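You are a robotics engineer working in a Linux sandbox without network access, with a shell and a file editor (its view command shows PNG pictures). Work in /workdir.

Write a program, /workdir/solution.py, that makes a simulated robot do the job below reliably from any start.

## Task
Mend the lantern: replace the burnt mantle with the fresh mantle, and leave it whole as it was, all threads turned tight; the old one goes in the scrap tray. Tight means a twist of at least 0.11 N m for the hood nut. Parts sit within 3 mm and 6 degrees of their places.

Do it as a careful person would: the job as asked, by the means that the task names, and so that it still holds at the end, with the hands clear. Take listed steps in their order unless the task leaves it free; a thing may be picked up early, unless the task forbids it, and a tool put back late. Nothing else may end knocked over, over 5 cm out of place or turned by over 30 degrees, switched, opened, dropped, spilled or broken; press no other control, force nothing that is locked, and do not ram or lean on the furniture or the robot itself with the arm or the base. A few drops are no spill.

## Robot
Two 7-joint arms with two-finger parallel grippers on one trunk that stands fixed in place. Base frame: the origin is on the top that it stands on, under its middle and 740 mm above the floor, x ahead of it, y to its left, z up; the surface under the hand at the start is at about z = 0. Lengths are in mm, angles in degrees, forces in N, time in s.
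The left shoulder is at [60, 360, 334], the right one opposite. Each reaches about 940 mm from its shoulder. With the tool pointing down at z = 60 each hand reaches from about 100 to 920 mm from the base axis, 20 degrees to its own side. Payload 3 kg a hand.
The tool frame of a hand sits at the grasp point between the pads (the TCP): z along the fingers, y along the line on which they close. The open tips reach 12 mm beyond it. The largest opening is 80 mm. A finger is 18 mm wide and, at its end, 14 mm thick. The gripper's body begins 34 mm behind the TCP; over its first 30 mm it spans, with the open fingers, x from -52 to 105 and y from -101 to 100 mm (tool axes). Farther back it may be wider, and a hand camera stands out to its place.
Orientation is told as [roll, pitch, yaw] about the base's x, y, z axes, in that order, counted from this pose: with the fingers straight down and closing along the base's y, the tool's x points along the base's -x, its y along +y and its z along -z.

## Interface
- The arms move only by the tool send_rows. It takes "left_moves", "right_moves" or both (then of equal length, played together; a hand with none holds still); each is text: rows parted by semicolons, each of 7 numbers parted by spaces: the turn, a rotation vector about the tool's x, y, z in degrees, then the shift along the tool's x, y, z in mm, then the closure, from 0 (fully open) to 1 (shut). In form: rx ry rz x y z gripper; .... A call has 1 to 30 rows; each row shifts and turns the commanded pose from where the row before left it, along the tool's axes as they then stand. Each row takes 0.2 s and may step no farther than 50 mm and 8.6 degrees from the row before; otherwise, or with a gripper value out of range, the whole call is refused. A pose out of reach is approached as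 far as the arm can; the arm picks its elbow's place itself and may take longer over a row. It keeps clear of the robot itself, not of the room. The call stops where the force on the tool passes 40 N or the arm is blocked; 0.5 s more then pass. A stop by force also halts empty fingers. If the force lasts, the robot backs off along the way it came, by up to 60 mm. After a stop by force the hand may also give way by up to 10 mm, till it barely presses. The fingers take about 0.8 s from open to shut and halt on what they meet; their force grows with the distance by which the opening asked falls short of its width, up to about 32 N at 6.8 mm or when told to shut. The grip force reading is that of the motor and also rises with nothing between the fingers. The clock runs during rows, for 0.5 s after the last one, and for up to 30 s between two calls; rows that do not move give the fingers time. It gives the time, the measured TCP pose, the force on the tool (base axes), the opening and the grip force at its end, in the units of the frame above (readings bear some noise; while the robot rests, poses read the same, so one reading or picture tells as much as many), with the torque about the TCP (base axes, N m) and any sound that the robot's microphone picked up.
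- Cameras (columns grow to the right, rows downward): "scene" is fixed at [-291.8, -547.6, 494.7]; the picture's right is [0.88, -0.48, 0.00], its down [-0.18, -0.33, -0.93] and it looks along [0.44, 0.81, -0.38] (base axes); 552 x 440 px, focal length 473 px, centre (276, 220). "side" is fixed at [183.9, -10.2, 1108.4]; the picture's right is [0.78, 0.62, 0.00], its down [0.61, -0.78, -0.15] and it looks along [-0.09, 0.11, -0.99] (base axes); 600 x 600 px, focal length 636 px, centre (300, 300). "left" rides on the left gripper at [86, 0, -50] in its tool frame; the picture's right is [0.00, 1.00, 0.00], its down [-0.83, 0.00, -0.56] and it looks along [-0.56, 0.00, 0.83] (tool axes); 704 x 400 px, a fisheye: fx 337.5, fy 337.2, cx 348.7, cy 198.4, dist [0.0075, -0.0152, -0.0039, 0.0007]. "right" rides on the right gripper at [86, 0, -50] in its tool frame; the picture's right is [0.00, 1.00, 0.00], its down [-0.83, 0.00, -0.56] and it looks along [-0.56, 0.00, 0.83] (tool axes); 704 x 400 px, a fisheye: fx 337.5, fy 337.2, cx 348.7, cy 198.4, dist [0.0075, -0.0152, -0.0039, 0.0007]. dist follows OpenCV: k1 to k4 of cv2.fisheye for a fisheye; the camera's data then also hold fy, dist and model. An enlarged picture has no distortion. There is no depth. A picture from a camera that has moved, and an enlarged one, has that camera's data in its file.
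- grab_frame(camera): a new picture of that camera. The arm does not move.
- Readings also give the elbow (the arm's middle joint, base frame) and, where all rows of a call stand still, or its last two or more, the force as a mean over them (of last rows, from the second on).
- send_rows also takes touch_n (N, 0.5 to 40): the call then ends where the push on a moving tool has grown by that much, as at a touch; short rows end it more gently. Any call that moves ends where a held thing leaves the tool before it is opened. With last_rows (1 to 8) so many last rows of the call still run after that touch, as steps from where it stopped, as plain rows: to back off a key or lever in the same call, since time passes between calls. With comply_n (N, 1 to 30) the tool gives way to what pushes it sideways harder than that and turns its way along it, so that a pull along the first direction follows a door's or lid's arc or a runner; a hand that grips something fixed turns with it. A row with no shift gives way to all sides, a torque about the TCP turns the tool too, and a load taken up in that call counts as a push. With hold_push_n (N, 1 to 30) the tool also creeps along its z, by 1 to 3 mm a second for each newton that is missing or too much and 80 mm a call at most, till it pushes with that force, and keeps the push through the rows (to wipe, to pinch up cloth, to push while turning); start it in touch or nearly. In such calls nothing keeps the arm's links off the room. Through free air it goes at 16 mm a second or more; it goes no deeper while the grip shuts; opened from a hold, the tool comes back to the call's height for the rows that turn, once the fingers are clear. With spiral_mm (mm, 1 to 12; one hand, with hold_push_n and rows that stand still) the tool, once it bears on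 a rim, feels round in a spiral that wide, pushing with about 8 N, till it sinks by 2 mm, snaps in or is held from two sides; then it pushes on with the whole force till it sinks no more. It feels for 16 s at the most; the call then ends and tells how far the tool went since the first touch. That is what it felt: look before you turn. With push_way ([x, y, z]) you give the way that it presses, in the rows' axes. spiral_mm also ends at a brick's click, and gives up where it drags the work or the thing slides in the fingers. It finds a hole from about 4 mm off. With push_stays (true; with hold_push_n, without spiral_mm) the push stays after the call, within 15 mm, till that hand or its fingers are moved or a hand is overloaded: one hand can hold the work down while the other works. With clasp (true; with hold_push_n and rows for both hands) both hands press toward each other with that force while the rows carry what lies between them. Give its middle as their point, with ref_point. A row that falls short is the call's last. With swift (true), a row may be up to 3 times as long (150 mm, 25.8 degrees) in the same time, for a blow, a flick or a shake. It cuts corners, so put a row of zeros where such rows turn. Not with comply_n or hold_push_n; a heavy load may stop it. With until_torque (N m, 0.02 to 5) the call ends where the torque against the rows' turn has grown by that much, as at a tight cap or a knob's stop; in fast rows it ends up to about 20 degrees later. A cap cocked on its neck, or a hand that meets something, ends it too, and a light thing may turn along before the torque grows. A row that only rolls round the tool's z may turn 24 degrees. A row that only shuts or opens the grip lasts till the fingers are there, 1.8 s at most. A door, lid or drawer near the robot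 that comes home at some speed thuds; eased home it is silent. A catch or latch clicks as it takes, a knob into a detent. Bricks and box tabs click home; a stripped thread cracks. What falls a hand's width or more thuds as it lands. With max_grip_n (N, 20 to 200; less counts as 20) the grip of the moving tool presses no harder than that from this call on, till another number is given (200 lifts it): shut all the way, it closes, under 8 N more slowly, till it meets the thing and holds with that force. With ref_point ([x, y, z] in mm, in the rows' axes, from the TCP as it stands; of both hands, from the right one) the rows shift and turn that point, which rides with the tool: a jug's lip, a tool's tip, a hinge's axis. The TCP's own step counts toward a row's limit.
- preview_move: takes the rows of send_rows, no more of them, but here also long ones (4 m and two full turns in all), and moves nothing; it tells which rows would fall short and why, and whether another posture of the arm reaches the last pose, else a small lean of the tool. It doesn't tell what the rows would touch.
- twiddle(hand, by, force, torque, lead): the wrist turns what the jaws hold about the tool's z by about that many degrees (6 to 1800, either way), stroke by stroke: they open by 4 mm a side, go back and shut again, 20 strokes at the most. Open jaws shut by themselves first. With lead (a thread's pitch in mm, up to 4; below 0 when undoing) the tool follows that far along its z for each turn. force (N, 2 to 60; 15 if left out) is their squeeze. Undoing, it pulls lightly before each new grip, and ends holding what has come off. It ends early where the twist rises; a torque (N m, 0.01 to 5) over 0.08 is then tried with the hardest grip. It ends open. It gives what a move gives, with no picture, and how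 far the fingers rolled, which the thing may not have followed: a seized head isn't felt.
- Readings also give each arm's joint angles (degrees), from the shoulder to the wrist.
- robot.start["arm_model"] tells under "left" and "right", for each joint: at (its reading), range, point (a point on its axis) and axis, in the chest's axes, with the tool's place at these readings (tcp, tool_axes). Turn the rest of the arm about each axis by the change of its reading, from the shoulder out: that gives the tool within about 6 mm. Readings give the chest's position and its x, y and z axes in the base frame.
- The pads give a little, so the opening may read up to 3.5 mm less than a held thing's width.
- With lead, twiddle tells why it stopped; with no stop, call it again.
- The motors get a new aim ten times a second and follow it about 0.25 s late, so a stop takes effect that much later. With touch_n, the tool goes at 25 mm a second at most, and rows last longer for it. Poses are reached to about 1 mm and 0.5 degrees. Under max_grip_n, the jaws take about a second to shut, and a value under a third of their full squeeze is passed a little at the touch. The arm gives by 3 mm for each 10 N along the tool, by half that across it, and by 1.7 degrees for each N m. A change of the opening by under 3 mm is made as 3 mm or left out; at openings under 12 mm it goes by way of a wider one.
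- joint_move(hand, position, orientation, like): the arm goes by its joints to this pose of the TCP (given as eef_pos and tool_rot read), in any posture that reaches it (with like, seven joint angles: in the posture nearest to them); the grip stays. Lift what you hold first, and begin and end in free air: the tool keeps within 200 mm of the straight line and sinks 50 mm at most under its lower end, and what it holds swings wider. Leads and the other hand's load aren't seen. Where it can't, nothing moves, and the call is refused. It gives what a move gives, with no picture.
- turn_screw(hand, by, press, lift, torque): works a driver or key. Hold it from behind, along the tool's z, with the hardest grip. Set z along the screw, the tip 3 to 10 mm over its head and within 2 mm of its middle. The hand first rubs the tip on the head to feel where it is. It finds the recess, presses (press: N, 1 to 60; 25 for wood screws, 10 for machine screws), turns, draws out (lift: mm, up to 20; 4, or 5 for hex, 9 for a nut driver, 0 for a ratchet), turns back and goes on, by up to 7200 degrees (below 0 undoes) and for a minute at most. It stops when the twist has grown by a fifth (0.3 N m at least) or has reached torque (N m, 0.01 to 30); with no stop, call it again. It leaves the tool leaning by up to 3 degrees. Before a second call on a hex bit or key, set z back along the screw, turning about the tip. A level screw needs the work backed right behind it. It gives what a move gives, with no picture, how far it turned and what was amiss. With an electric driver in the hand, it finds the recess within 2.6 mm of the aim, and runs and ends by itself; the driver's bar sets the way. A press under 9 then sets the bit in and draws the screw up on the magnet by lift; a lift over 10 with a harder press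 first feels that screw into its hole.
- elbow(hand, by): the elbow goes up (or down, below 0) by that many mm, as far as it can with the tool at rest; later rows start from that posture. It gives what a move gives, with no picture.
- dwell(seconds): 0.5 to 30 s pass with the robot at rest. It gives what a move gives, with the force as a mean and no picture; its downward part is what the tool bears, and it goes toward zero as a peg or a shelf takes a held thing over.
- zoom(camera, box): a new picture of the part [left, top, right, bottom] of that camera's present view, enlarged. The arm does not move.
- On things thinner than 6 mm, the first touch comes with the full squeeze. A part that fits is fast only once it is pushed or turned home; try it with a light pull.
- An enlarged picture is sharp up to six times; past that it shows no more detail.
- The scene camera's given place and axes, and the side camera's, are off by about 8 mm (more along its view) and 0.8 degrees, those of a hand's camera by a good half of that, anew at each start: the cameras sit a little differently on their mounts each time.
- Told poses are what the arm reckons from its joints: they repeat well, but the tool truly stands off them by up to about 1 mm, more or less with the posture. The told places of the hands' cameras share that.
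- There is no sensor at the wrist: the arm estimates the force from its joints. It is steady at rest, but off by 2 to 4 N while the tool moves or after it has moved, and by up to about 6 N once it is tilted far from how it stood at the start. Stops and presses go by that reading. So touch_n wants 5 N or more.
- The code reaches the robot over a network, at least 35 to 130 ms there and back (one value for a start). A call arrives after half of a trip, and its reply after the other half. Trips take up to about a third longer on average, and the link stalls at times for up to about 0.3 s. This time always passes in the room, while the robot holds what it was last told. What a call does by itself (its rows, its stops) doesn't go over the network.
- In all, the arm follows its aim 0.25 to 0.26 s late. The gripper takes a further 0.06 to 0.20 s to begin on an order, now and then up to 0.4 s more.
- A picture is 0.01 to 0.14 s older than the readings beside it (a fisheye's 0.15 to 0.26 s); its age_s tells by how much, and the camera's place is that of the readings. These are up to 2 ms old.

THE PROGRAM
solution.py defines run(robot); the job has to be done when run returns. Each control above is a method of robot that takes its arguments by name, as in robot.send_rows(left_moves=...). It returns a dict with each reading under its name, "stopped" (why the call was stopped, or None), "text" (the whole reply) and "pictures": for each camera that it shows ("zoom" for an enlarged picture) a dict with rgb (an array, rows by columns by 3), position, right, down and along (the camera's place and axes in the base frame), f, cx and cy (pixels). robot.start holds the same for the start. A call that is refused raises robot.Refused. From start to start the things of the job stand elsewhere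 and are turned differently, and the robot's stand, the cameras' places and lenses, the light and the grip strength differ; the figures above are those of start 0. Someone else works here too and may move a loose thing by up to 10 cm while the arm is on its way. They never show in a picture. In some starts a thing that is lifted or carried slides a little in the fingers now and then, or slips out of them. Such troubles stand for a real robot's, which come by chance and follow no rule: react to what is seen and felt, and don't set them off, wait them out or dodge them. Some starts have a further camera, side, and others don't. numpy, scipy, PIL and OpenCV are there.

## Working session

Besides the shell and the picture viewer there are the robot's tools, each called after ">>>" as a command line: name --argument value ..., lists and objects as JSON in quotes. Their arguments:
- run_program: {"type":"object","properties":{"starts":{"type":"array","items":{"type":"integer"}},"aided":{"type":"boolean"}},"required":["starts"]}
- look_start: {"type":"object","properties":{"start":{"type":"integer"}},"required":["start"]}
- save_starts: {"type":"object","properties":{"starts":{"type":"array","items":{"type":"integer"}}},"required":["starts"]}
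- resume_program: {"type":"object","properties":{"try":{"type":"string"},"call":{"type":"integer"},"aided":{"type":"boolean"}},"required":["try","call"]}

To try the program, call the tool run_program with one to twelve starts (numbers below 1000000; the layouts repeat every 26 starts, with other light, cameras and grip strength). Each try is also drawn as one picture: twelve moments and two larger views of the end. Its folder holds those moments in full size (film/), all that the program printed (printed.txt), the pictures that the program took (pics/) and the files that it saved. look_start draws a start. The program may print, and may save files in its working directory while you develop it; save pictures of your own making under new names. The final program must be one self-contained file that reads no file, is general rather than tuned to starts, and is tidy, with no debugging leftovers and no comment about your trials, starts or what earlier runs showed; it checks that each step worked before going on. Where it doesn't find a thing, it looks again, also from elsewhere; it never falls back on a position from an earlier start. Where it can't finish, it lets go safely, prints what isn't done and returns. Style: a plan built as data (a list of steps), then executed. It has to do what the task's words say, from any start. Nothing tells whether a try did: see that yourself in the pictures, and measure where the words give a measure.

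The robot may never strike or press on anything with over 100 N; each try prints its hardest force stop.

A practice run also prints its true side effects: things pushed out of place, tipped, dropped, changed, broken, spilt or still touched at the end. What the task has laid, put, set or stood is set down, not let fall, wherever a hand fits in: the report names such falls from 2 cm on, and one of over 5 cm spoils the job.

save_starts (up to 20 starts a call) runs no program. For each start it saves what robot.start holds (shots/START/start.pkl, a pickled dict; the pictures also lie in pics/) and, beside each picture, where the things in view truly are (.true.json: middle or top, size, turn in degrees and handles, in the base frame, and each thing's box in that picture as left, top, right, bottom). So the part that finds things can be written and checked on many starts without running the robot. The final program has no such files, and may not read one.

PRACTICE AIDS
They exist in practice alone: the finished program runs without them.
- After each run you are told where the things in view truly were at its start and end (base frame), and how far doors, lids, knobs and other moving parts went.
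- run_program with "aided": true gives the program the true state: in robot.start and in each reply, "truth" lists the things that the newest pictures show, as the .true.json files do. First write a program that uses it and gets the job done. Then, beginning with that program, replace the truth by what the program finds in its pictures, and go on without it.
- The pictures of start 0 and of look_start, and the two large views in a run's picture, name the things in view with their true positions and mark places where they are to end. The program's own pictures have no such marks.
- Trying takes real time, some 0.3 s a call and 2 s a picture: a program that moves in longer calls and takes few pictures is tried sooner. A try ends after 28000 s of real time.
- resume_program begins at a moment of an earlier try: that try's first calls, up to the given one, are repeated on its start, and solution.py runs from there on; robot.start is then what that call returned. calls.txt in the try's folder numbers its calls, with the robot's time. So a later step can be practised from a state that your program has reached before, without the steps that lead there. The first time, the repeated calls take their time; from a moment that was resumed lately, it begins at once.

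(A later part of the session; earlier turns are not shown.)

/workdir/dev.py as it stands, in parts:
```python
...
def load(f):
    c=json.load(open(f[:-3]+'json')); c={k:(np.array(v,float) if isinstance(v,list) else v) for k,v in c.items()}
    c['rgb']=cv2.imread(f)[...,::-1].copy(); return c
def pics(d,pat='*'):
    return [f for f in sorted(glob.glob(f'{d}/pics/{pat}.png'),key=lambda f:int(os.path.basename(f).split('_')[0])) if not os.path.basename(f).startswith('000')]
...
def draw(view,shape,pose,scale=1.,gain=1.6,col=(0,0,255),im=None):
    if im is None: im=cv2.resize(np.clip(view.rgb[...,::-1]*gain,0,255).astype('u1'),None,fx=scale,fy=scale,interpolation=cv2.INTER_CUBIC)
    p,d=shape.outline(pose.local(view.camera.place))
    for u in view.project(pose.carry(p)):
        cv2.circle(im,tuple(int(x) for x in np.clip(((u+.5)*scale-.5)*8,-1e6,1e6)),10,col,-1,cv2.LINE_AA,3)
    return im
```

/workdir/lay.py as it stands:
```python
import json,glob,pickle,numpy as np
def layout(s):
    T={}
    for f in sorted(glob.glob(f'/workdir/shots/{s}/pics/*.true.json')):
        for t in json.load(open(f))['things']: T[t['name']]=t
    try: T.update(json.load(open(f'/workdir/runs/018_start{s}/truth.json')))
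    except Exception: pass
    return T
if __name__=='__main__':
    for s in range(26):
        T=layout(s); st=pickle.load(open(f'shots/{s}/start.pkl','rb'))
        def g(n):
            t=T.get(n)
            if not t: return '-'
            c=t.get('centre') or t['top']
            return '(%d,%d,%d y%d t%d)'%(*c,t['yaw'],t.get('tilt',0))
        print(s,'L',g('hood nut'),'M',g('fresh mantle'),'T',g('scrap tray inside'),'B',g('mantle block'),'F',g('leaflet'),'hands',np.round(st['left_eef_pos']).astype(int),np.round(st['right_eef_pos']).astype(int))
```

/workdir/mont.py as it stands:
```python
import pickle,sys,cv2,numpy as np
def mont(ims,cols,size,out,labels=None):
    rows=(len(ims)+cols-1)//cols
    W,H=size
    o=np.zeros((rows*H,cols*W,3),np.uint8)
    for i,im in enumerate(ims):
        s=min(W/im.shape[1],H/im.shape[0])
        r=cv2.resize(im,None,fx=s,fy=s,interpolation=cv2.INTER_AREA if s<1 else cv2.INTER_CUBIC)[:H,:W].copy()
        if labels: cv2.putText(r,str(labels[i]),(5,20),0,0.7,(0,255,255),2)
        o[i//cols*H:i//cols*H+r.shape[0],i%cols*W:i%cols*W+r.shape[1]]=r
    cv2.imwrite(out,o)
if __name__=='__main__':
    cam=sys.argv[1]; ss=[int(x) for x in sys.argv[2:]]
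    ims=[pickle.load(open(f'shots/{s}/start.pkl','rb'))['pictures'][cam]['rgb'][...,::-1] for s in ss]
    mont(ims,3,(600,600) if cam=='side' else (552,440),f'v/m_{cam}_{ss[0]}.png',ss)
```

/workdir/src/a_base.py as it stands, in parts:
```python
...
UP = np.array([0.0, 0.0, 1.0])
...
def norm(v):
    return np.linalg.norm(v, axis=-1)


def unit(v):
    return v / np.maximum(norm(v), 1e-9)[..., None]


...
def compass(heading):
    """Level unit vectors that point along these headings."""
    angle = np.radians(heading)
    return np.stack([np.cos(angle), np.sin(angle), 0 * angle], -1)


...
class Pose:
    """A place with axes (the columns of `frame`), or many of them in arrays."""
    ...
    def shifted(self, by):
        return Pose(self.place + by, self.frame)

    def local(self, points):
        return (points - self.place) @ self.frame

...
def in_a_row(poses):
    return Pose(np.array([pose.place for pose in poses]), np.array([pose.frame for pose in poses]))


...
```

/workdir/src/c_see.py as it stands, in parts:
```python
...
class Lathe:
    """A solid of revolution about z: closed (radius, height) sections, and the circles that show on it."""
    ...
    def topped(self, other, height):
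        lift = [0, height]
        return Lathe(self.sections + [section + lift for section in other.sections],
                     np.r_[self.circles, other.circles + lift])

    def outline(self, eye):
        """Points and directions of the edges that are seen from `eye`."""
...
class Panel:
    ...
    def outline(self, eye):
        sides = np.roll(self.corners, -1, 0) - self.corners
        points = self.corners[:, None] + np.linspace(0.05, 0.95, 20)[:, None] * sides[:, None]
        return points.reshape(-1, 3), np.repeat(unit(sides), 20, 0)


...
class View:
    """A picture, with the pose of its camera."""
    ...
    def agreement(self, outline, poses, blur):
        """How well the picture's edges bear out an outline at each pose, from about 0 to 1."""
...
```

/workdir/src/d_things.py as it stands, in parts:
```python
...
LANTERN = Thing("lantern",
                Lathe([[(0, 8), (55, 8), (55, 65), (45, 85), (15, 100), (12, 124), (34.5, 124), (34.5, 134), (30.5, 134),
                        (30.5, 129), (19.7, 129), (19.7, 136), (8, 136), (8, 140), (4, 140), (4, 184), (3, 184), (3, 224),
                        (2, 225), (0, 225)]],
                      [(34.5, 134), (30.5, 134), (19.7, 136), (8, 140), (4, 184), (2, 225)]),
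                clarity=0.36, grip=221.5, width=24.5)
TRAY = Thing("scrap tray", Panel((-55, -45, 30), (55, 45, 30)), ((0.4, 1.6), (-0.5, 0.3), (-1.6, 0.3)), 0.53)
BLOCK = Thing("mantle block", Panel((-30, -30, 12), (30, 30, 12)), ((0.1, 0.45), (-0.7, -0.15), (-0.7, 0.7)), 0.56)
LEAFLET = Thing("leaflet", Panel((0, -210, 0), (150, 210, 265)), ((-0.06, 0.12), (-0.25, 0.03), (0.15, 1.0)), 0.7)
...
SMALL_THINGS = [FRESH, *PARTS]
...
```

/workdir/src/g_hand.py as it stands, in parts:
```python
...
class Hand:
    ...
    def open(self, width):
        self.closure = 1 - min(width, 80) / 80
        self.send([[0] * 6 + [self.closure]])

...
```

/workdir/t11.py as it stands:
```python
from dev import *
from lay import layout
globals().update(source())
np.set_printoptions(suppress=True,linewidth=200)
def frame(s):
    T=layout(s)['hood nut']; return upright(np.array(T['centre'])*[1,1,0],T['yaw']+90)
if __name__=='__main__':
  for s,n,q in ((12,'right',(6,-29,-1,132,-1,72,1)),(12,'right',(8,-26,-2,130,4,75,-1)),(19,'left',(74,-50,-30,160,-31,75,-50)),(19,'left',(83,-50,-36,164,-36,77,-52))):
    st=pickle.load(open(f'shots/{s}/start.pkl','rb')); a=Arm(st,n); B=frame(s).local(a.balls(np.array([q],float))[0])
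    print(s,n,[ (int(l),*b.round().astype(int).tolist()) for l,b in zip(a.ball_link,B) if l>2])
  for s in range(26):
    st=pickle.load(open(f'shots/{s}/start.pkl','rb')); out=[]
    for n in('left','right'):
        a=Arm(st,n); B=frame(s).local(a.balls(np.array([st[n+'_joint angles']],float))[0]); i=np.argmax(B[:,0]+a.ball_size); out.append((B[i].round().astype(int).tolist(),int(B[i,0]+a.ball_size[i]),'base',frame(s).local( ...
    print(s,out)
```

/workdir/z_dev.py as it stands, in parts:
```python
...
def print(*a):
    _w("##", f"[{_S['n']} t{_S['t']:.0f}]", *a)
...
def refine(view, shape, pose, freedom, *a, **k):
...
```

```bash
cd /workdir && awk '{ if ($1 ~ /^[0-9]+$/) n=$1; if (n>=441 && n<=640) print }' runs/026_start6/log.txt | grep -E 'fit .* (globe|guard)|route|##' | cut -c1-150 | head -40; echo; grep -hE 'fit .* (globe|guard|hood|hood nut) foot' runs/026_start14/log.txt runs/026_start13/log.txt | awk '$2<330' | cut -c8-150; ls t1[234].py; cat t13.py | head -30
```

```text
## [441 t728]   setback: the left arm did not get to its posture: stopped (left hand): the arm was blocked; the commanded pose is now the measured one
## hedge [('363', '-0')]
   route right of 12 cost 0.09 src (230,0,440) goal (230,0,440) open 80 h195 t30 lift 0.0
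   fit 477 globe foot (468.6,-330.9,-2.8) ax (0.00,0.00,1.00) yaw30 moved (0.8,-1.6,-1.1) score 0.21 ERR (-2.4,-1.9,-3.3) tilt0
   fit 478 globe foot (-120.0,-350.0,-0.0) ax (0.00,0.00,1.00) yaw0 moved (0.0,-0.0,-0.0) score 0.00 ERR (-591.0,-21.0,-0.5) tilt0
   fit 478 globe foot (-92.5,-318.9,23.9) ax (-0.17,-0.98,0.00) yaw80 moved (0.4,-0.4,-0.1) score 0.06 ERR (-568.3,-17.0,-4.1) tilt0
   fit 478 globe foot (-90.5,-318.2,24.0) ax (-0.37,-0.93,0.00) yaw68 moved (-4.2,3.0,0.0) score 0.05 ERR (-571.7,-14.8,-4.0) tilt0
   fit 479 globe foot (-103.8,-293.9,-0.2) ax (0.00,0.00,1.00) yaw2 moved (1.2,1.1,-0.2) score 0.07 ERR (-574.8,35.1,-0.7) tilt0
   fit 479 globe foot (-126.2,-269.0,24.1) ax (0.75,-0.66,0.00) yaw138 moved (-1.8,-3.5,0.1) score 0.19 ERR (-576.7,41.7,-3.9) tilt0
   fit 479 globe foot (-75.6,-321.5,23.7) ax (-1.00,-0.03,0.00) yaw2 moved (1.9,3.5,-0.3) score 0.16 ERR (-574.1,6.7,-4.3) tilt0
   fit 480 globe foot (-77.2,-53.4,0.1) ax (0.00,0.00,1.00) yaw-1 moved (-2.2,1.6,0.1) score 0.07 ERR (-548.2,275.6,-0.4) tilt0
   fit 480 globe foot (-76.4,-32.7,23.8) ax (0.01,-1.00,0.00) yaw90 moved (-1.4,-0.2,-0.2) score 0.24 ERR (-547.2,268.8,-4.2) tilt0
   fit 480 globe foot (-15.3,-40.2,23.6) ax (0.06,-1.00,0.00) yaw93 moved (6.8,3.3,-0.4) score 0.23 ERR (-484.6,261.4,-4.4) tilt0
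   fit 481 globe foot (-103.5,56.4,-0.1) ax (0.00,0.00,1.00) yaw-4 moved (1.5,1.4,-0.1) score 0.10 ERR (-574.5,385.4,-0.6) tilt0
   fit 481 globe foot (-130.2,67.9,23.9) ax (-0.06,-1.00,0.00) yaw86 moved (-0.2,-4.6,-0.1) score 0.43 ERR (-602.9,369.5,-4.1) tilt0
   fit 481 globe foot (-131.5,68.0,23.7) ax (-0.06,-1.00,0.00) yaw86 moved (-8.6,-3.6,-0.3) score 0.43 ERR (-604.3,369.5,-4.3) tilt0
   fit 482 globe foot (-103.6,269.6,-0.0) ax (0.00,0.00,1.00) yaw-1 moved (1.4,-0.4,-0.0) score 0.06 ERR (-574.6,598.6,-0.5) tilt0
   fit 482 globe foot (-60.7,272.7,23.9) ax (-0.74,-0.68,0.00) yaw43 moved (-0.2,-1.7,-0.1) score 0.16 ERR (-551.9,583.1,-4.1) tilt0
   fit 482 globe foot (-48.4,283.3,23.9) ax (0.07,-1.00,0.00) yaw94 moved (-3.4,0.8,-0.1) score 0.14 ERR (-517.6,584.8,-4.1) tilt0
   fit 483 globe foot (-120.9,337.5,0.0) ax (0.00,0.00,1.00) yaw0 moved (-0.9,-2.5,0.0) score 0.07 ERR (-591.9,666.5,-0.5) tilt0
   fit 483 globe foot (-131.1,351.7,23.8) ax (0.98,-0.21,0.00) yaw168 moved (0.5,-0.4,-0.2) score 0.06 ERR (-575.2,675.0,-4.2) tilt0
   fit 483 globe foot (-90.7,352.6,23.6) ax (-0.84,-0.54,0.00) yaw33 moved (0.5,-1.2,-0.4) score 0.11 ERR (-584.8,666.6,-4.4) tilt0
   fit 484 globe foot (99.9,-555.9,0.0) ax (0.00,0.00,1.00) yaw1 moved (-0.1,-0.9,0.0) score 0.07 ERR (-371.1,-226.9,-0.5) tilt0
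   fit 484 globe foot (78.7,-568.6,23.9) ax (0.98,-0.18,0.00) yaw169 moved (0.3,-5.7,-0.1) score 0.27 ERR (-365.2,-244.6,-4.1) tilt0
   fit 484 globe foot (132.8,-583.6,23.9) ax (-0.99,0.15,0.00) yaw-8 moved (0.3,-3.6,-0.1) score 0.27 ERR (-365.4,-250.5,-4.1) tilt0
   fit 485 globe foot (110.3,-504.8,0.0) ax (0.00,0.00,1.00) yaw-2 moved (0.3,0.2,0.0) score 0.08 ERR (-360.7,-175.8,-0.5) tilt0
   fit 485 globe foot (102.8,-436.2,24.3) ax (0.97,-0.24,0.00) yaw166 moved (-0.6,-3.3,0.3) score 0.25 ERR (-341.5,-113.8,-3.7) tilt0
   fit 485 globe foot (185.7,-357.5,23.7) ax (-0.99,0.15,0.00) yaw-9 moved (3.2,-2.5,-0.3) score 0.23 ERR (-312.4,-24.2,-4.3) tilt0
   fit 486 globe foot (97.2,-296.3,0.1) ax (0.00,0.00,1.00) yaw-2 moved (2.2,-1.3,0.1) score 0.07 ERR (-373.8,32.7,-0.4) tilt0
   fit 486 globe foot (186.4,-169.1,23.9) ax (-1.00,-0.04,0.00) yaw2 moved (-1.1,5.9,-0.1) score 0.16 ERR (-312.1,158.9,-4.1) tilt0
   fit 486 globe foot (93.9,-158.0,23.9) ax (0.88,-0.47,0.00) yaw152 moved (2.8,3.3,-0.1) score 0.12 ERR (-352.7,158.2,-4.1) tilt0
   fit 487 globe foot (111.2,-163.3,-0.1) ax (0.00,0.00,1.00) yaw2 moved (1.2,1.7,-0.1) score 0.07 ERR (-359.8,165.7,-0.6) tilt0
   fit 487 globe foot (187.1,-164.5,23.9) ax (-1.00,-0.05,0.00) yaw3 moved (-0.4,0.5,-0.1) score 0.16 ERR (-311.3,163.2,-4.1) tilt0
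   fit 487 globe foot (30.3,-34.1,23.8) ax (0.23,-0.97,0.00) yaw103 moved (-2.6,-0.7,-0.2) score 0.24 ERR (-434.4,268.1,-4.2) tilt0
   fit 488 globe foot (-1.5,159.9,0.1) ax (0.00,0.00,1.00) yaw-2 moved (-1.5,-0.1,0.1) score 0.05 ERR (-472.5,488.9,-0.4) tilt0
   fit 488 globe foot (23.2,90.1,23.8) ax (-0.27,-0.96,0.00) yaw74 moved (6.0,-1.5,-0.2) score 0.23 ERR (-455.4,392.6,-4.2) tilt0
   fit 488 globe foot (188.9,41.4,23.8) ax (-1.00,0.01,0.00) yaw-1 moved (1.4,1.4,-0.2) score 0.31 ERR (-309.6,370.7,-4.2) tilt0
   fit 489 globe foot (91.4,275.1,-0.1) ax (0.00,0.00,1.00) yaw-3 moved (1.4,0.1,-0.1) score 0.07 ERR (-379.6,604.1,-0.6) tilt0
   fit 489 globe foot (186.6,338.3,23.8) ax (-0.99,-0.14,0.00) yaw8 moved (4.1,3.3,-0.2) score 0.27 ERR (-311.6,663.4,-4.2) tilt0
   fit 489 globe foot (50.5,267.4,23.9) ax (0.04,-1.00,0.00) yaw92 moved (0.5,-0.1,-0.1) score 0.14 ERR (-419.5,568.9,-4.1) tilt0

227 hood nut foot (379.0,1.3,246.6) ax (-0.01,0.01,1.00) yaw0 moved (-1.5,1.6,1.5) score 0.68 ERR (-1.1,1.4,0.6) tilt1
233 hood nut foot (379.2,0.5,1.5) ax (0.00,0.00,1.00) yaw0 moved (-0.8,0.5,1.5) score 0.62 ERR (-1.8,1.5,1.5) tilt0
245 hood foot (349.1,91.9,244.0) ax (-0.01,0.01,1.00) yaw0 moved (-0.9,1.6,-1.4) score 0.49 ERR (-1.0,2.0,0.0) tilt0
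251 hood foot (350.3,88.0,1.1) ax (0.00,0.00,1.00) yaw0 moved (0.3,-0.0,1.1) score 0.46 ERR (0.3,-0.0,1.1) tilt0
264 guard foot (350.4,-89.5,243.6) ax (-0.02,0.01,1.00) yaw31 moved (0.1,1.1,-1.9) score 0.51 ERR (-0.1,1.7,-2.4) tilt1
270 guard foot (350.6,-91.1,-3.3) ax (0.00,0.00,1.00) yaw30 moved (0.6,0.9,-3.3) score 0.64 ERR (-0.4,0.9,-3.3) tilt0
282 globe foot (380.4,209.7,241.7) ax (-0.01,0.01,1.00) yaw90 moved (0.4,0.5,-3.5) score 0.44 ERR (-1.0,1.8,-3.9) tilt0
288 globe foot (380.9,209.5,-0.9) ax (0.00,0.00,1.00) yaw90 moved (0.9,-0.5,-0.9) score 0.38 ERR (0.9,1.5,-1.4) tilt0
253 hood nut foot (410.6,-0.3,244.7) ax (0.00,-0.01,1.00) yaw-0 moved (1.1,-0.5,0.3) score 0.69 ERR (0.6,-2.3,0.7) tilt0
259 hood nut foot (409.0,-0.4,2.1) ax (0.00,0.00,1.00) yaw0 moved (-1.0,-2.4,2.1) score 0.64 ERR (-0.0,-3.4,2.1) tilt0
271 hood foot (440.4,-89.8,244.8) ax (0.01,0.02,1.00) yaw-30 moved (0.7,-0.4,-0.5) score 0.55 ERR (0.5,-0.6,-0.2) tilt0
277 hood foot (439.0,-90.1,-0.3) ax (0.00,0.00,1.00) yaw-30 moved (1.0,1.9,-0.3) score 0.57 ERR (-0.0,-1.1,-0.3) tilt0
288 guard foot (259.5,359.0,243.9) ax (0.00,-0.01,1.00) yaw-30 moved (0.2,-0.4,-0.8) score 0.56 ERR (0.6,-1.2,-2.1) tilt0
294 guard foot (258.6,360.4,-3.5) ax (0.00,0.00,1.00) yaw-30 moved (0.6,0.4,-3.5) score 0.62 ERR (-0.4,-1.6,-3.5) tilt0
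t12.py
t13.py
t14.py
from t11 import *
from mont import mont
C=grid(range(-1000,1001,10),range(-1000,1001,10),[0])
ims=[]; raw=[]
for s in (30,31,38,45):
    F=frame(s%26)
    for f in pics(f'runs/024_start{s}'):
        p=load(f); V=View(p,told_pose(p)); px=V.project(C); ok=V.shows(px)&(V.camera.local(C)[:,2]>50)&(px[:,1]<272)
        im=(sample(V.rgb,px)*ok[:,None]).reshape(201,201,3)[::-1,::-1,::-1]*1.5
        b=V.shows_bare(C).reshape(201,201)[::-1,::-1]; im[b]=im[b]*[1.3,1,.6]
        im[(np.abs(F.local(C)[:,0]-530)<5).reshape(201,201)[::-1,::-1]]=(0,0,255)
        ims.append(np.clip(im,0,255).astype('u1'))
mont(ims,6,(300,300),'v/a.png')
```

```bash
cd /workdir && cat dev.py mont.py; ls runs/026_start14/pics | grep -E '^(2[2-9][0-9]|3[0-3][0-9])_.*png' | tr '\n' ' '; head -20 t12.py
```

```text
import json,glob,cv2,numpy as np,os,pickle
def load(f):
    c=json.load(open(f[:-3]+'json')); c={k:(np.array(v,float) if isinstance(v,list) else v) for k,v in c.items()}
    c['rgb']=cv2.imread(f)[...,::-1].copy(); return c
def pics(d,pat='*'):
    return [f for f in sorted(glob.glob(f'{d}/pics/{pat}.png'),key=lambda f:int(os.path.basename(f).split('_')[0])) if not os.path.basename(f).startswith('000')]
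def source():
    g={}
    exec(compile(''.join(open(f).read() for f in sorted(glob.glob('/workdir/src/*.py'))),'sol','exec'),g); return g
def draw(view,shape,pose,scale=1.,gain=1.6,col=(0,0,255),im=None):
    if im is None: im=cv2.resize(np.clip(view.rgb[...,::-1]*gain,0,255).astype('u1'),None,fx=scale,fy=scale,interpolation=cv2.INTER_CUBIC)
    p,d=shape.outline(pose.local(view.camera.place))
    for u in view.project(pose.carry(p)):
        cv2.circle(im,tuple(int(x) for x in np.clip(((u+.5)*scale-.5)*8,-1e6,1e6)),10,col,-1,cv2.LINE_AA,3)
    return im
import pickle,sys,cv2,numpy as np
def mont(ims,cols,size,out,labels=None):
    rows=(len(ims)+cols-1)//cols
    W,H=size
    o=np.zeros((rows*H,cols*W,3),np.uint8)
    for i,im in enumerate(ims):
        s=min(W/im.shape[1],H/im.shape[0])
        r=cv2.resize(im,None,fx=s,fy=s,interpolation=cv2.INTER_AREA if s<1 else cv2.INTER_CUBIC)[:H,:W].copy()
        if labels: cv2.putText(r,str(labels[i]),(5,20),0,0.7,(0,255,255),2)
        o[i//cols*H:i//cols*H+r.shape[0],i%cols*W:i%cols*W+r.shape[1]]=r
    cv2.imwrite(out,o)
if __name__=='__main__':
    cam=sys.argv[1]; ss=[int(x) for x in sys.argv[2:]]
    ims=[pickle.load(open(f'shots/{s}/start.pkl','rb'))['pictures'][cam]['rgb'][...,::-1] for s in ss]
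    mont(ims,3,(600,600) if cam=='side' else (552,440),f'v/m_{cam}_{ss[0]}.png',ss)
221_zoom.png 222_zoom.png 249_zoom.png 250_zoom.png 255_zoom.png 262_zoom.png 269_zoom.png 274_zoom.png 282_zoom.png 288_zoom.png 295_zoom.png 302_zoom.png 309_zoom.png 314_zoom.png 322_zoom.png 328_zoom.png 335_zoom.png from t11 import *
from mont import mont
P=pics('runs/021_start20'); F=frame(20); ims=[]; pts=[]
ys=np.arange(-700,700,3.); zs=np.arange(1150,0,-3.)
for a,b in zip(P[::2],P[1::2]):
    A,B=[View(p,told_pose(p)) for p in (load(a),load(b))]
    print(a,F.local(A.camera.place).round(),A.camera.frame[:,2].round(2),(B.camera.place-A.camera.place).round())
    # plane sweep over depth along rays of A
    u,v=np.meshgrid(np.arange(704),np.arange(400)); pic=A.picture
    xy=np.dstack([(u-pic['cx'])/pic['f'],(v-pic['cy'])/pic['fy']]); r=norm(xy); th=r.copy()
    for _ in range(5): th=r/np.polyval([*pic['dist'][::-1],1],th**2)
    rays=np.dstack([xy/np.maximum(r,1e-9)[...,None]*np.sin(th)[...,None],np.cos(th)])@A.camera.frame.T
    ga=np.log(A.rgb.mean(2)+5); gb=np.log(B.rgb.mean(2)+5); inv=np.linspace(1/1500,1/150,110); C=[]
    for i in inv:
        w=sample(gb,B.project(A.camera.place+rays/i)); C.append(cv2.GaussianBlur(np.minimum(np.abs(w-ga),.3),(0,0),3.5))
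    C=np.array(C); d=1/inv[C.argmin(0)]; conf=(C.min(0)<0.45*np.median(C,0))&(v<280)&(r<.95)
    X=F.local(A.camera.place+rays*d[...,None]); green=(A.rgb[...,1]>1.25*A.rgb[...,2])
    pts.append(X[conf&green])
    col=cv2.applyColorMap(np.clip((X[...,0]-300)/400*255,0,255).astype('u1'),cv2.COLORMAP_JET); col[~conf]=0
    ims+= [np.clip(A.rgb[...,::-1]*1.6,0,255).astype('u1'),col]
```

```bash
cd /workdir && cat > fit.py <<'EOF'
from t11 import *
from mont import mont
TH={t.name:t for t in (LANTERN,TRAY,BLOCK,LEAFLET,*SMALL_THINGS)}
TN={"hood": "lantern hood", "guard": "globe guard", "globe": "lantern globe"}
def picmap(d):
    ns=[int(l.split()[0]) for l in open(d+'/log.txt') if l[0].isdigit() and l.split()[2] in('zoom','grab_frame') and 'REFUSED' not in l]
    return dict(zip(ns,pics(d)))
def fits(d):
    M=picmap(d); out=[]
    for f in pickle.load(open(d+'/fits.pkl','rb'))['fits']:
        n=max(k for k in M if k<=f['n']); f['file']=M[n]; f['d']=d; out.append(f)
    return out
def view(f): return View(load(f['file']),Pose(*f['camera']))
def shape(f):
    t=TH[f['thing']]; s=t.shape
    if t is LANTERN:
        for k,h in f['stack'].items(): s=s.topped(TH[k].shape,h)
    return s
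def show(fs,cols,size,out='v/a.png',gain=1.6,over=True):
    mont([draw(view(f),shape(f),Pose(*f['pose']).shifted(0 if over else 1e4*UP),gain=gain) for f in fs],cols,(size,size),out,['%s %.2f'%(f['n'],f['score']) for f in fs])
EOF
cat > t18.py <<'EOF'
from fit import *
F=fits('runs/026_start14')
show([f for f in F if f['n'] in (227,245,264,270,282,288)],3,600)
EOF
python3 t18.py
```

```text
(no output)
```

View /workdir/v/a.png

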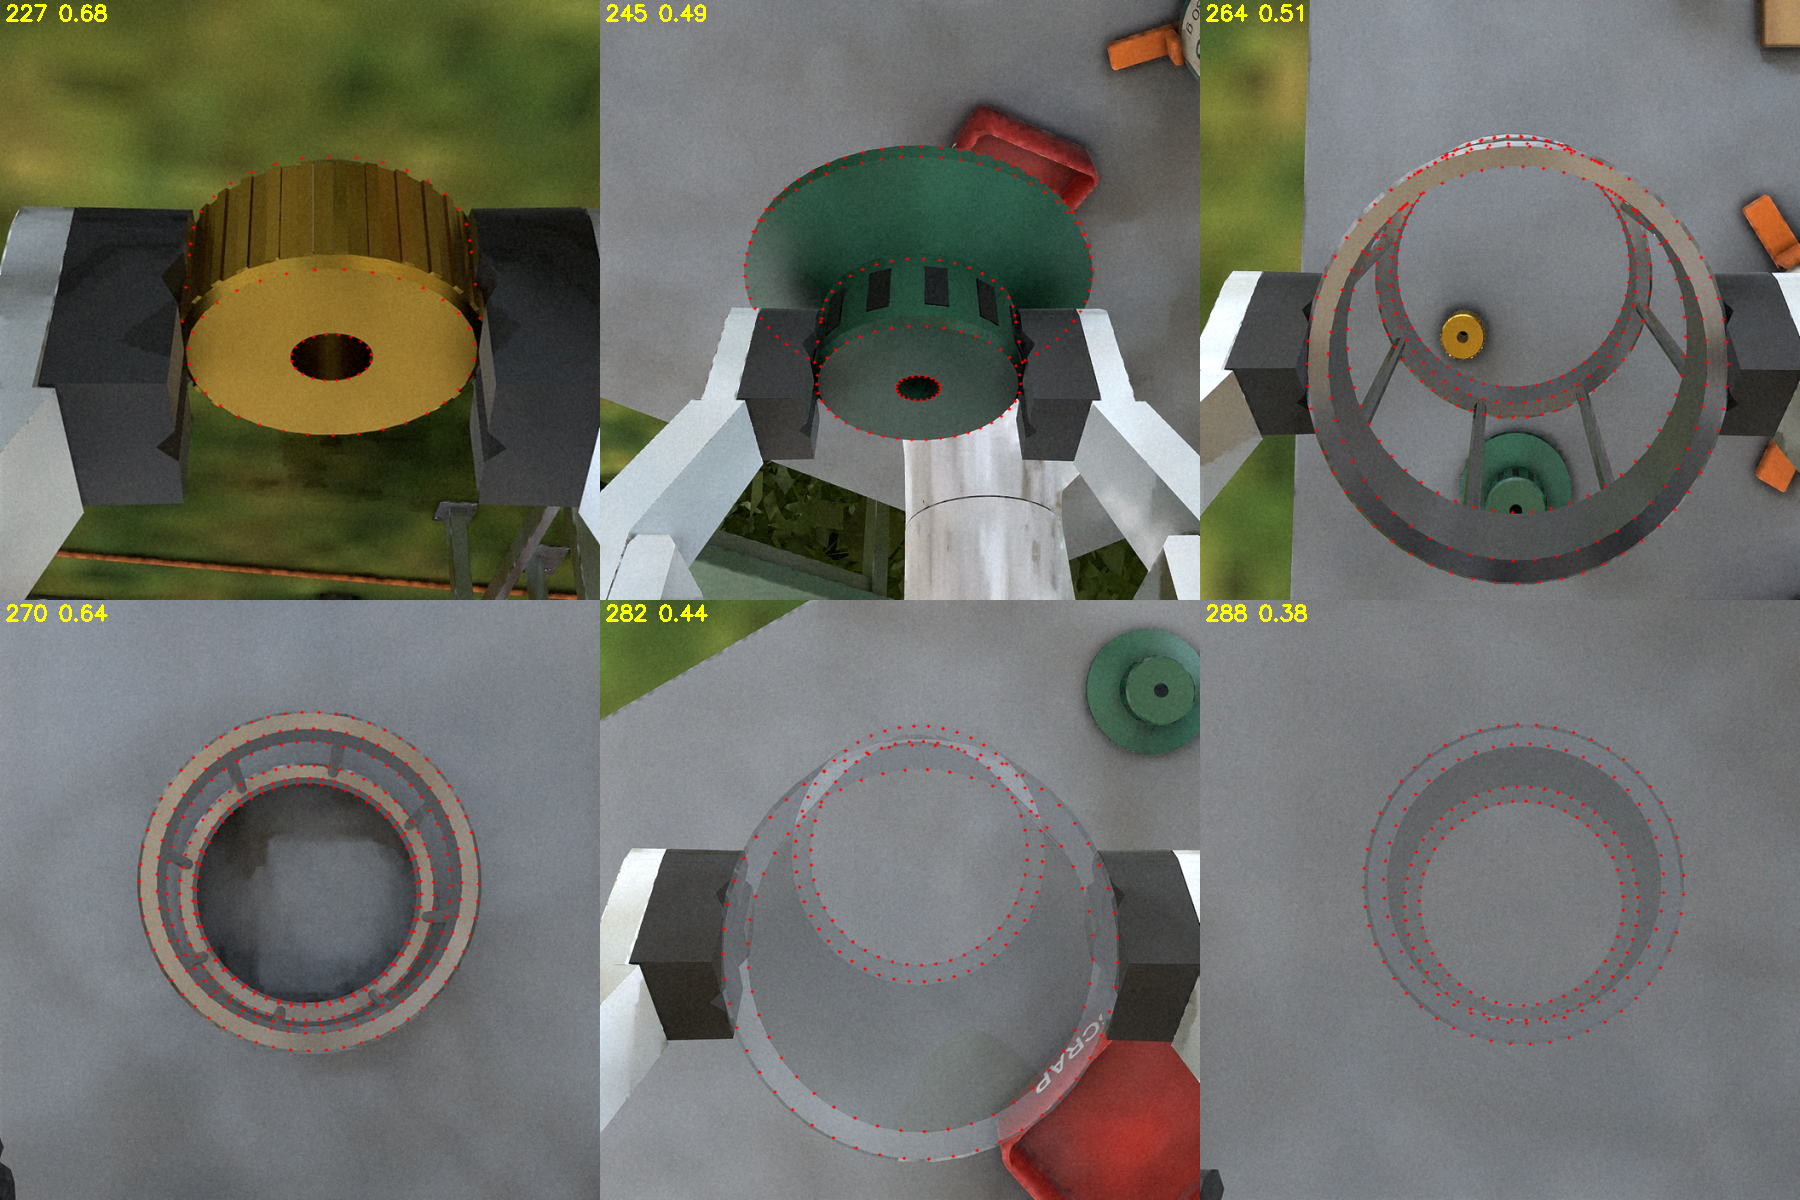

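```bash
cd /workdir && cat > t18.py <<'EOF'
from fit import *
import sys
F=[f for s in (0,6,13,14) for f in fits(f'runs/026_start{s}')]
def good(name):
    out=[]
    for f in F:
        if f['thing']!=name: continue
        p=Pose(*f['pose']); h=TH[name].shape.height; mid=p.place+p.axis*h/2
        for n in ([TN.get(name,name)] if name!='fresh mantle' else [name,'burnt mantle']):
            t=f['truth'].get(n)
            if t and norm(mid-t['centre'])<6 and norm(f['camera'][0]-mid)<230: out.append((f,p,np.array(t['centre'])-mid))
    return out
if __name__=='__main__':
  for name,hs,rs in (('guard',(0,8,47,58),(25.5,31.1)),('globe',(0,55),(19.5,25.1)),('hood nut',(14,),(10,13.1))):
    G=good(name); print(name,len(G)); R=np.arange(*rs,.2); print('   r',*['%4.1f'%r for r in R])
    acc={h:[] for h in hs}
    for f,p,e in G:
        if p.place[2]>100: continue
        V=view(f); ray=unit(p.place-V.camera.place); p=p.shifted(ray*-p.place[2]/ray[2])
        p,sc=refine(V,TH[name].shape,p,np.array([1,1,0,0,0,0]),blurs=(.5,.25))
        for h in hs:
            a=np.arange(0,360,4.); acc[h].append([V.agreement((r*compass(a)+h*UP,compass(a+90)),in_a_row([p]),.15)[0] for r in R])
    for h in hs: print('h%3d'%h,*['%4.0f'%(100*x) for x in np.mean(acc[h],0)],len(acc[h]))
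EOF
python3 t18.py
```

```text
guard 8
   r 25.5 25.7 25.9 26.1 26.3 26.5 26.7 26.9 27.1 27.3 27.5 27.7 27.9 28.1 28.3 28.5 28.7 28.9 29.1 29.3 29.5 29.7 29.9 30.1 30.3 30.5 30.7 30.9 31.1
h  0    8   17   26   29   30   36   45   50   44   30   20   18   20   24   25   21   12    5    2    2    5   10   14   16   17   17   19   22   25 4
h  8   34   37   43   43   33   26   27   30   27   17    5    1   -0   -1   -1    4   12   18   19   19   22   27   31   29   21   14   11    8    7 4
h 47    9   11   15   13   14   15   16   20   24   19   14   16   16   13   12   12   13   15   17   15   11   12   14   12   11   12   15   17   18 4
h 58   20   25   23   19   17   16   19   24   22    9    2   -0    0    1    8   15   19   22   25   24   22   26   27   18   11   12    4    1    1 4
globe 8
   r 19.5 19.7 19.9 20.1 20.3 20.5 20.7 20.9 21.1 21.3 21.5 21.7 21.9 22.1 22.3 22.5 22.7 22.9 23.1 23.3 23.5 23.7 23.9 24.1 24.3 24.5 24.7 24.9 25.1
h  0    0   -0    2   11   28   39   34   20   12    6    3    2    1    1    1    2    1    3    7    9   10   22   42   47   29   13    7    4    5 4
h 55    4    6   13   20   32   36   19    9    6    3    2    2    1    2    2    2    5   13   24   32   27   33   33   16    6    3    3    0    0 4
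hood nut 8
   r 10.0 10.2 10.4 10.6 10.8 11.0 11.2 11.4 11.6 11.8 12.0 12.2 12.4 12.6 12.8 13.0
h 14   -1   -1   -1   -2   -2   -1    1   15   57   52   20   12   16   22   23   16 4
```

```bash
cd /workdir && cat > t19.py <<'EOF'
from t18 import *
from scipy.optimize import minimize
def tune(name,circles,free):
    G=good(name); T=TH[name]; Vs=[view(f) for f,p,e in G]; C=np.array(circles,float); P=[]
    for (f,p,e),V in zip(G,Vs):
        ray=unit(p.place-V.camera.place); P.append(p.shifted(ray*(e@ray)))
    for it in range(3):
        S=Lathe(T.shape.sections,C); out=[refine(V,S,p,np.array([.7,.7,.25,*([1.5,1.5,0] if p.place[2]>40 else [0,0,0])]),blurs=(.4,.2)) for V,p in zip(Vs,P)]
        print(name,np.round([s for _,s in out],2))
        for i in range(len(C)):
            best=(-1,)
            for dr,dh in product(np.arange(-.6,.61,.15),np.arange(-1,1.1,.5) if i in free else [0]):
                L=Lathe.__new__(Lathe); L.__dict__.update(S.__dict__); L.sections=[]; L.circles=C[i:i+1]+[dr,dh]; tot=[]
                for V,(p,_) in zip(Vs,out):
                    o=L.outline(p.local(V.camera.place))
                    if len(o[0])>5: tot.append(V.agreement(o,in_a_row([p]),.2)[0])
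                if tot and np.mean(tot)>best[0]: best=(np.mean(tot),dr,dh)
            if best[0]>0: C[i]+=best[1:]
            if it==2: print('  ',C[i].round(2),round(best[0],2))
    S=Lathe(T.shape.sections,C)
    for (f,p,e),V in zip(G,Vs):
        q,s=refine(V,S,p,np.array([2,2,2.5,*([2,2,0] if p.place[2]>40 else [0,0,0])])); print('   z%.0f'%p.place[2],(q.place-p.place-e).round(1),round(s,2),end=';')
    print()
tune('globe',[(20.5,0),(24,0),(20.5,55),(23.3,55),(23.9,54.4)],[4])
tune('guard',[(27, 0), (30, 0), (30, 8), (27, 8), (27, 47), (30, 47), (29.1, 58), (27, 58),(29.9,57.3)],[2,3,4,5,8])
tune('hood nut',[(12.1, 4), (11.6, 14), (3.2, 14),(12.5,13.3)],[0,3])
EOF
time python3 t19.py
```

```text
globe [0.48 0.46 0.44 0.44 0.58 0.62 0.42 0.51]
globe [0.48 0.49 0.44 0.51 0.62 0.51 0.46 0.5 ]
globe [0.48 0.49 0.44 0.51 0.62 0.51 0.46 0.5 ]
   [20.5  0. ] 0.48
   [24.  0.] 0.53
   [20.5 55. ] 0.49
   [23.3 55. ] 0.51
   [23.3 54.9] 0.51
   z244 [-0.5 -1.9  0.1] 0.51;   z-2 [ 0.7 -1.9  0.2] 0.53;   z242 [ 0.1 -1.1 -0.2] 0.48;   z-2 [ 0.3 -0.6 -0. ] 0.58;   z245 [-0.8 -0.9 -0.7] 0.63;   z-1 [-0.7 -0.1  0.4] 0.57;   z242 [-0.5  1.7 -1.2] 0.57;   z-1 [0.6 1.6 2.8] 0.44;
guard [0.31 0.33 0.31 0.35 0.33 0.33 0.29 0.34]
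guard [0.45 0.44 0.39 0.41 0.42 0.44 0.41 0.39]
guard [0.45 0.51 0.41 0.53 0.44 0.54 0.44 0.5 ]
   [26.55  0.  ] 0.62
   [30.  0.] 0.44
   [29.25  9.  ] 0.39
   [26.4  9. ] 0.54
   [27.9 45. ] 0.38
   [30.  48.5] 0.44
   [29.25 58.  ] 0.53
   [26.4 58. ] 0.65
   [29.9 56.8] 0.63
   z247 [-1.  -0.8 -0.1] 0.5;   z-3 [-0.  -1.3 -0.3] 0.62;   z242 [ 0.1 -1.1 -0.4] 0.52;   z-3 [ 0.1 -1.3  0.1] 0.71;   z244 [ 0.3 -0.8 -0.2] 0.59;   z-4 [-0.2 -1.8 -0.5] 0.68;   z244 [-0.1  1.1 -0.4] 0.53;   z-3 [-0.3  1.1 -0. ] 0.67;
hood nut [0.61 0.5  0.58 0.56 0.58 0.51 0.65 0.57]
hood nut [0.63 0.6  0.57 0.6  0.58 0.6  0.64 0.59]
hood nut [0.71 0.67 0.63 0.67 0.74 0.67 0.67 0.61]
   [12.55  4.5 ] 0.45
   [11.75 14.  ] 0.73
   [ 3.35 14.  ] 0.91
   [11.75 13.8 ] 0.68
   z248 [ 0.2 -1.6  0. ] 0.76;   z2 [ 0.8 -1.2 -0.3] 0.68;   z244 [-0.4 -1.1  0.3] 0.65;   z2 [-4.  -2.3  4.4] 0.43;   z245 [ 1.  -0.5 -0.4] 0.77;   z2 [ 0.3 -1.6 -0.3] 0.66;   z247 [ 0.8  1.8 -0.5] 0.67;   z2 [-5.7  0.7  6.4] 0.49;
real	0m29.242s
user	0m28.258s
sys	0m0.961s
```

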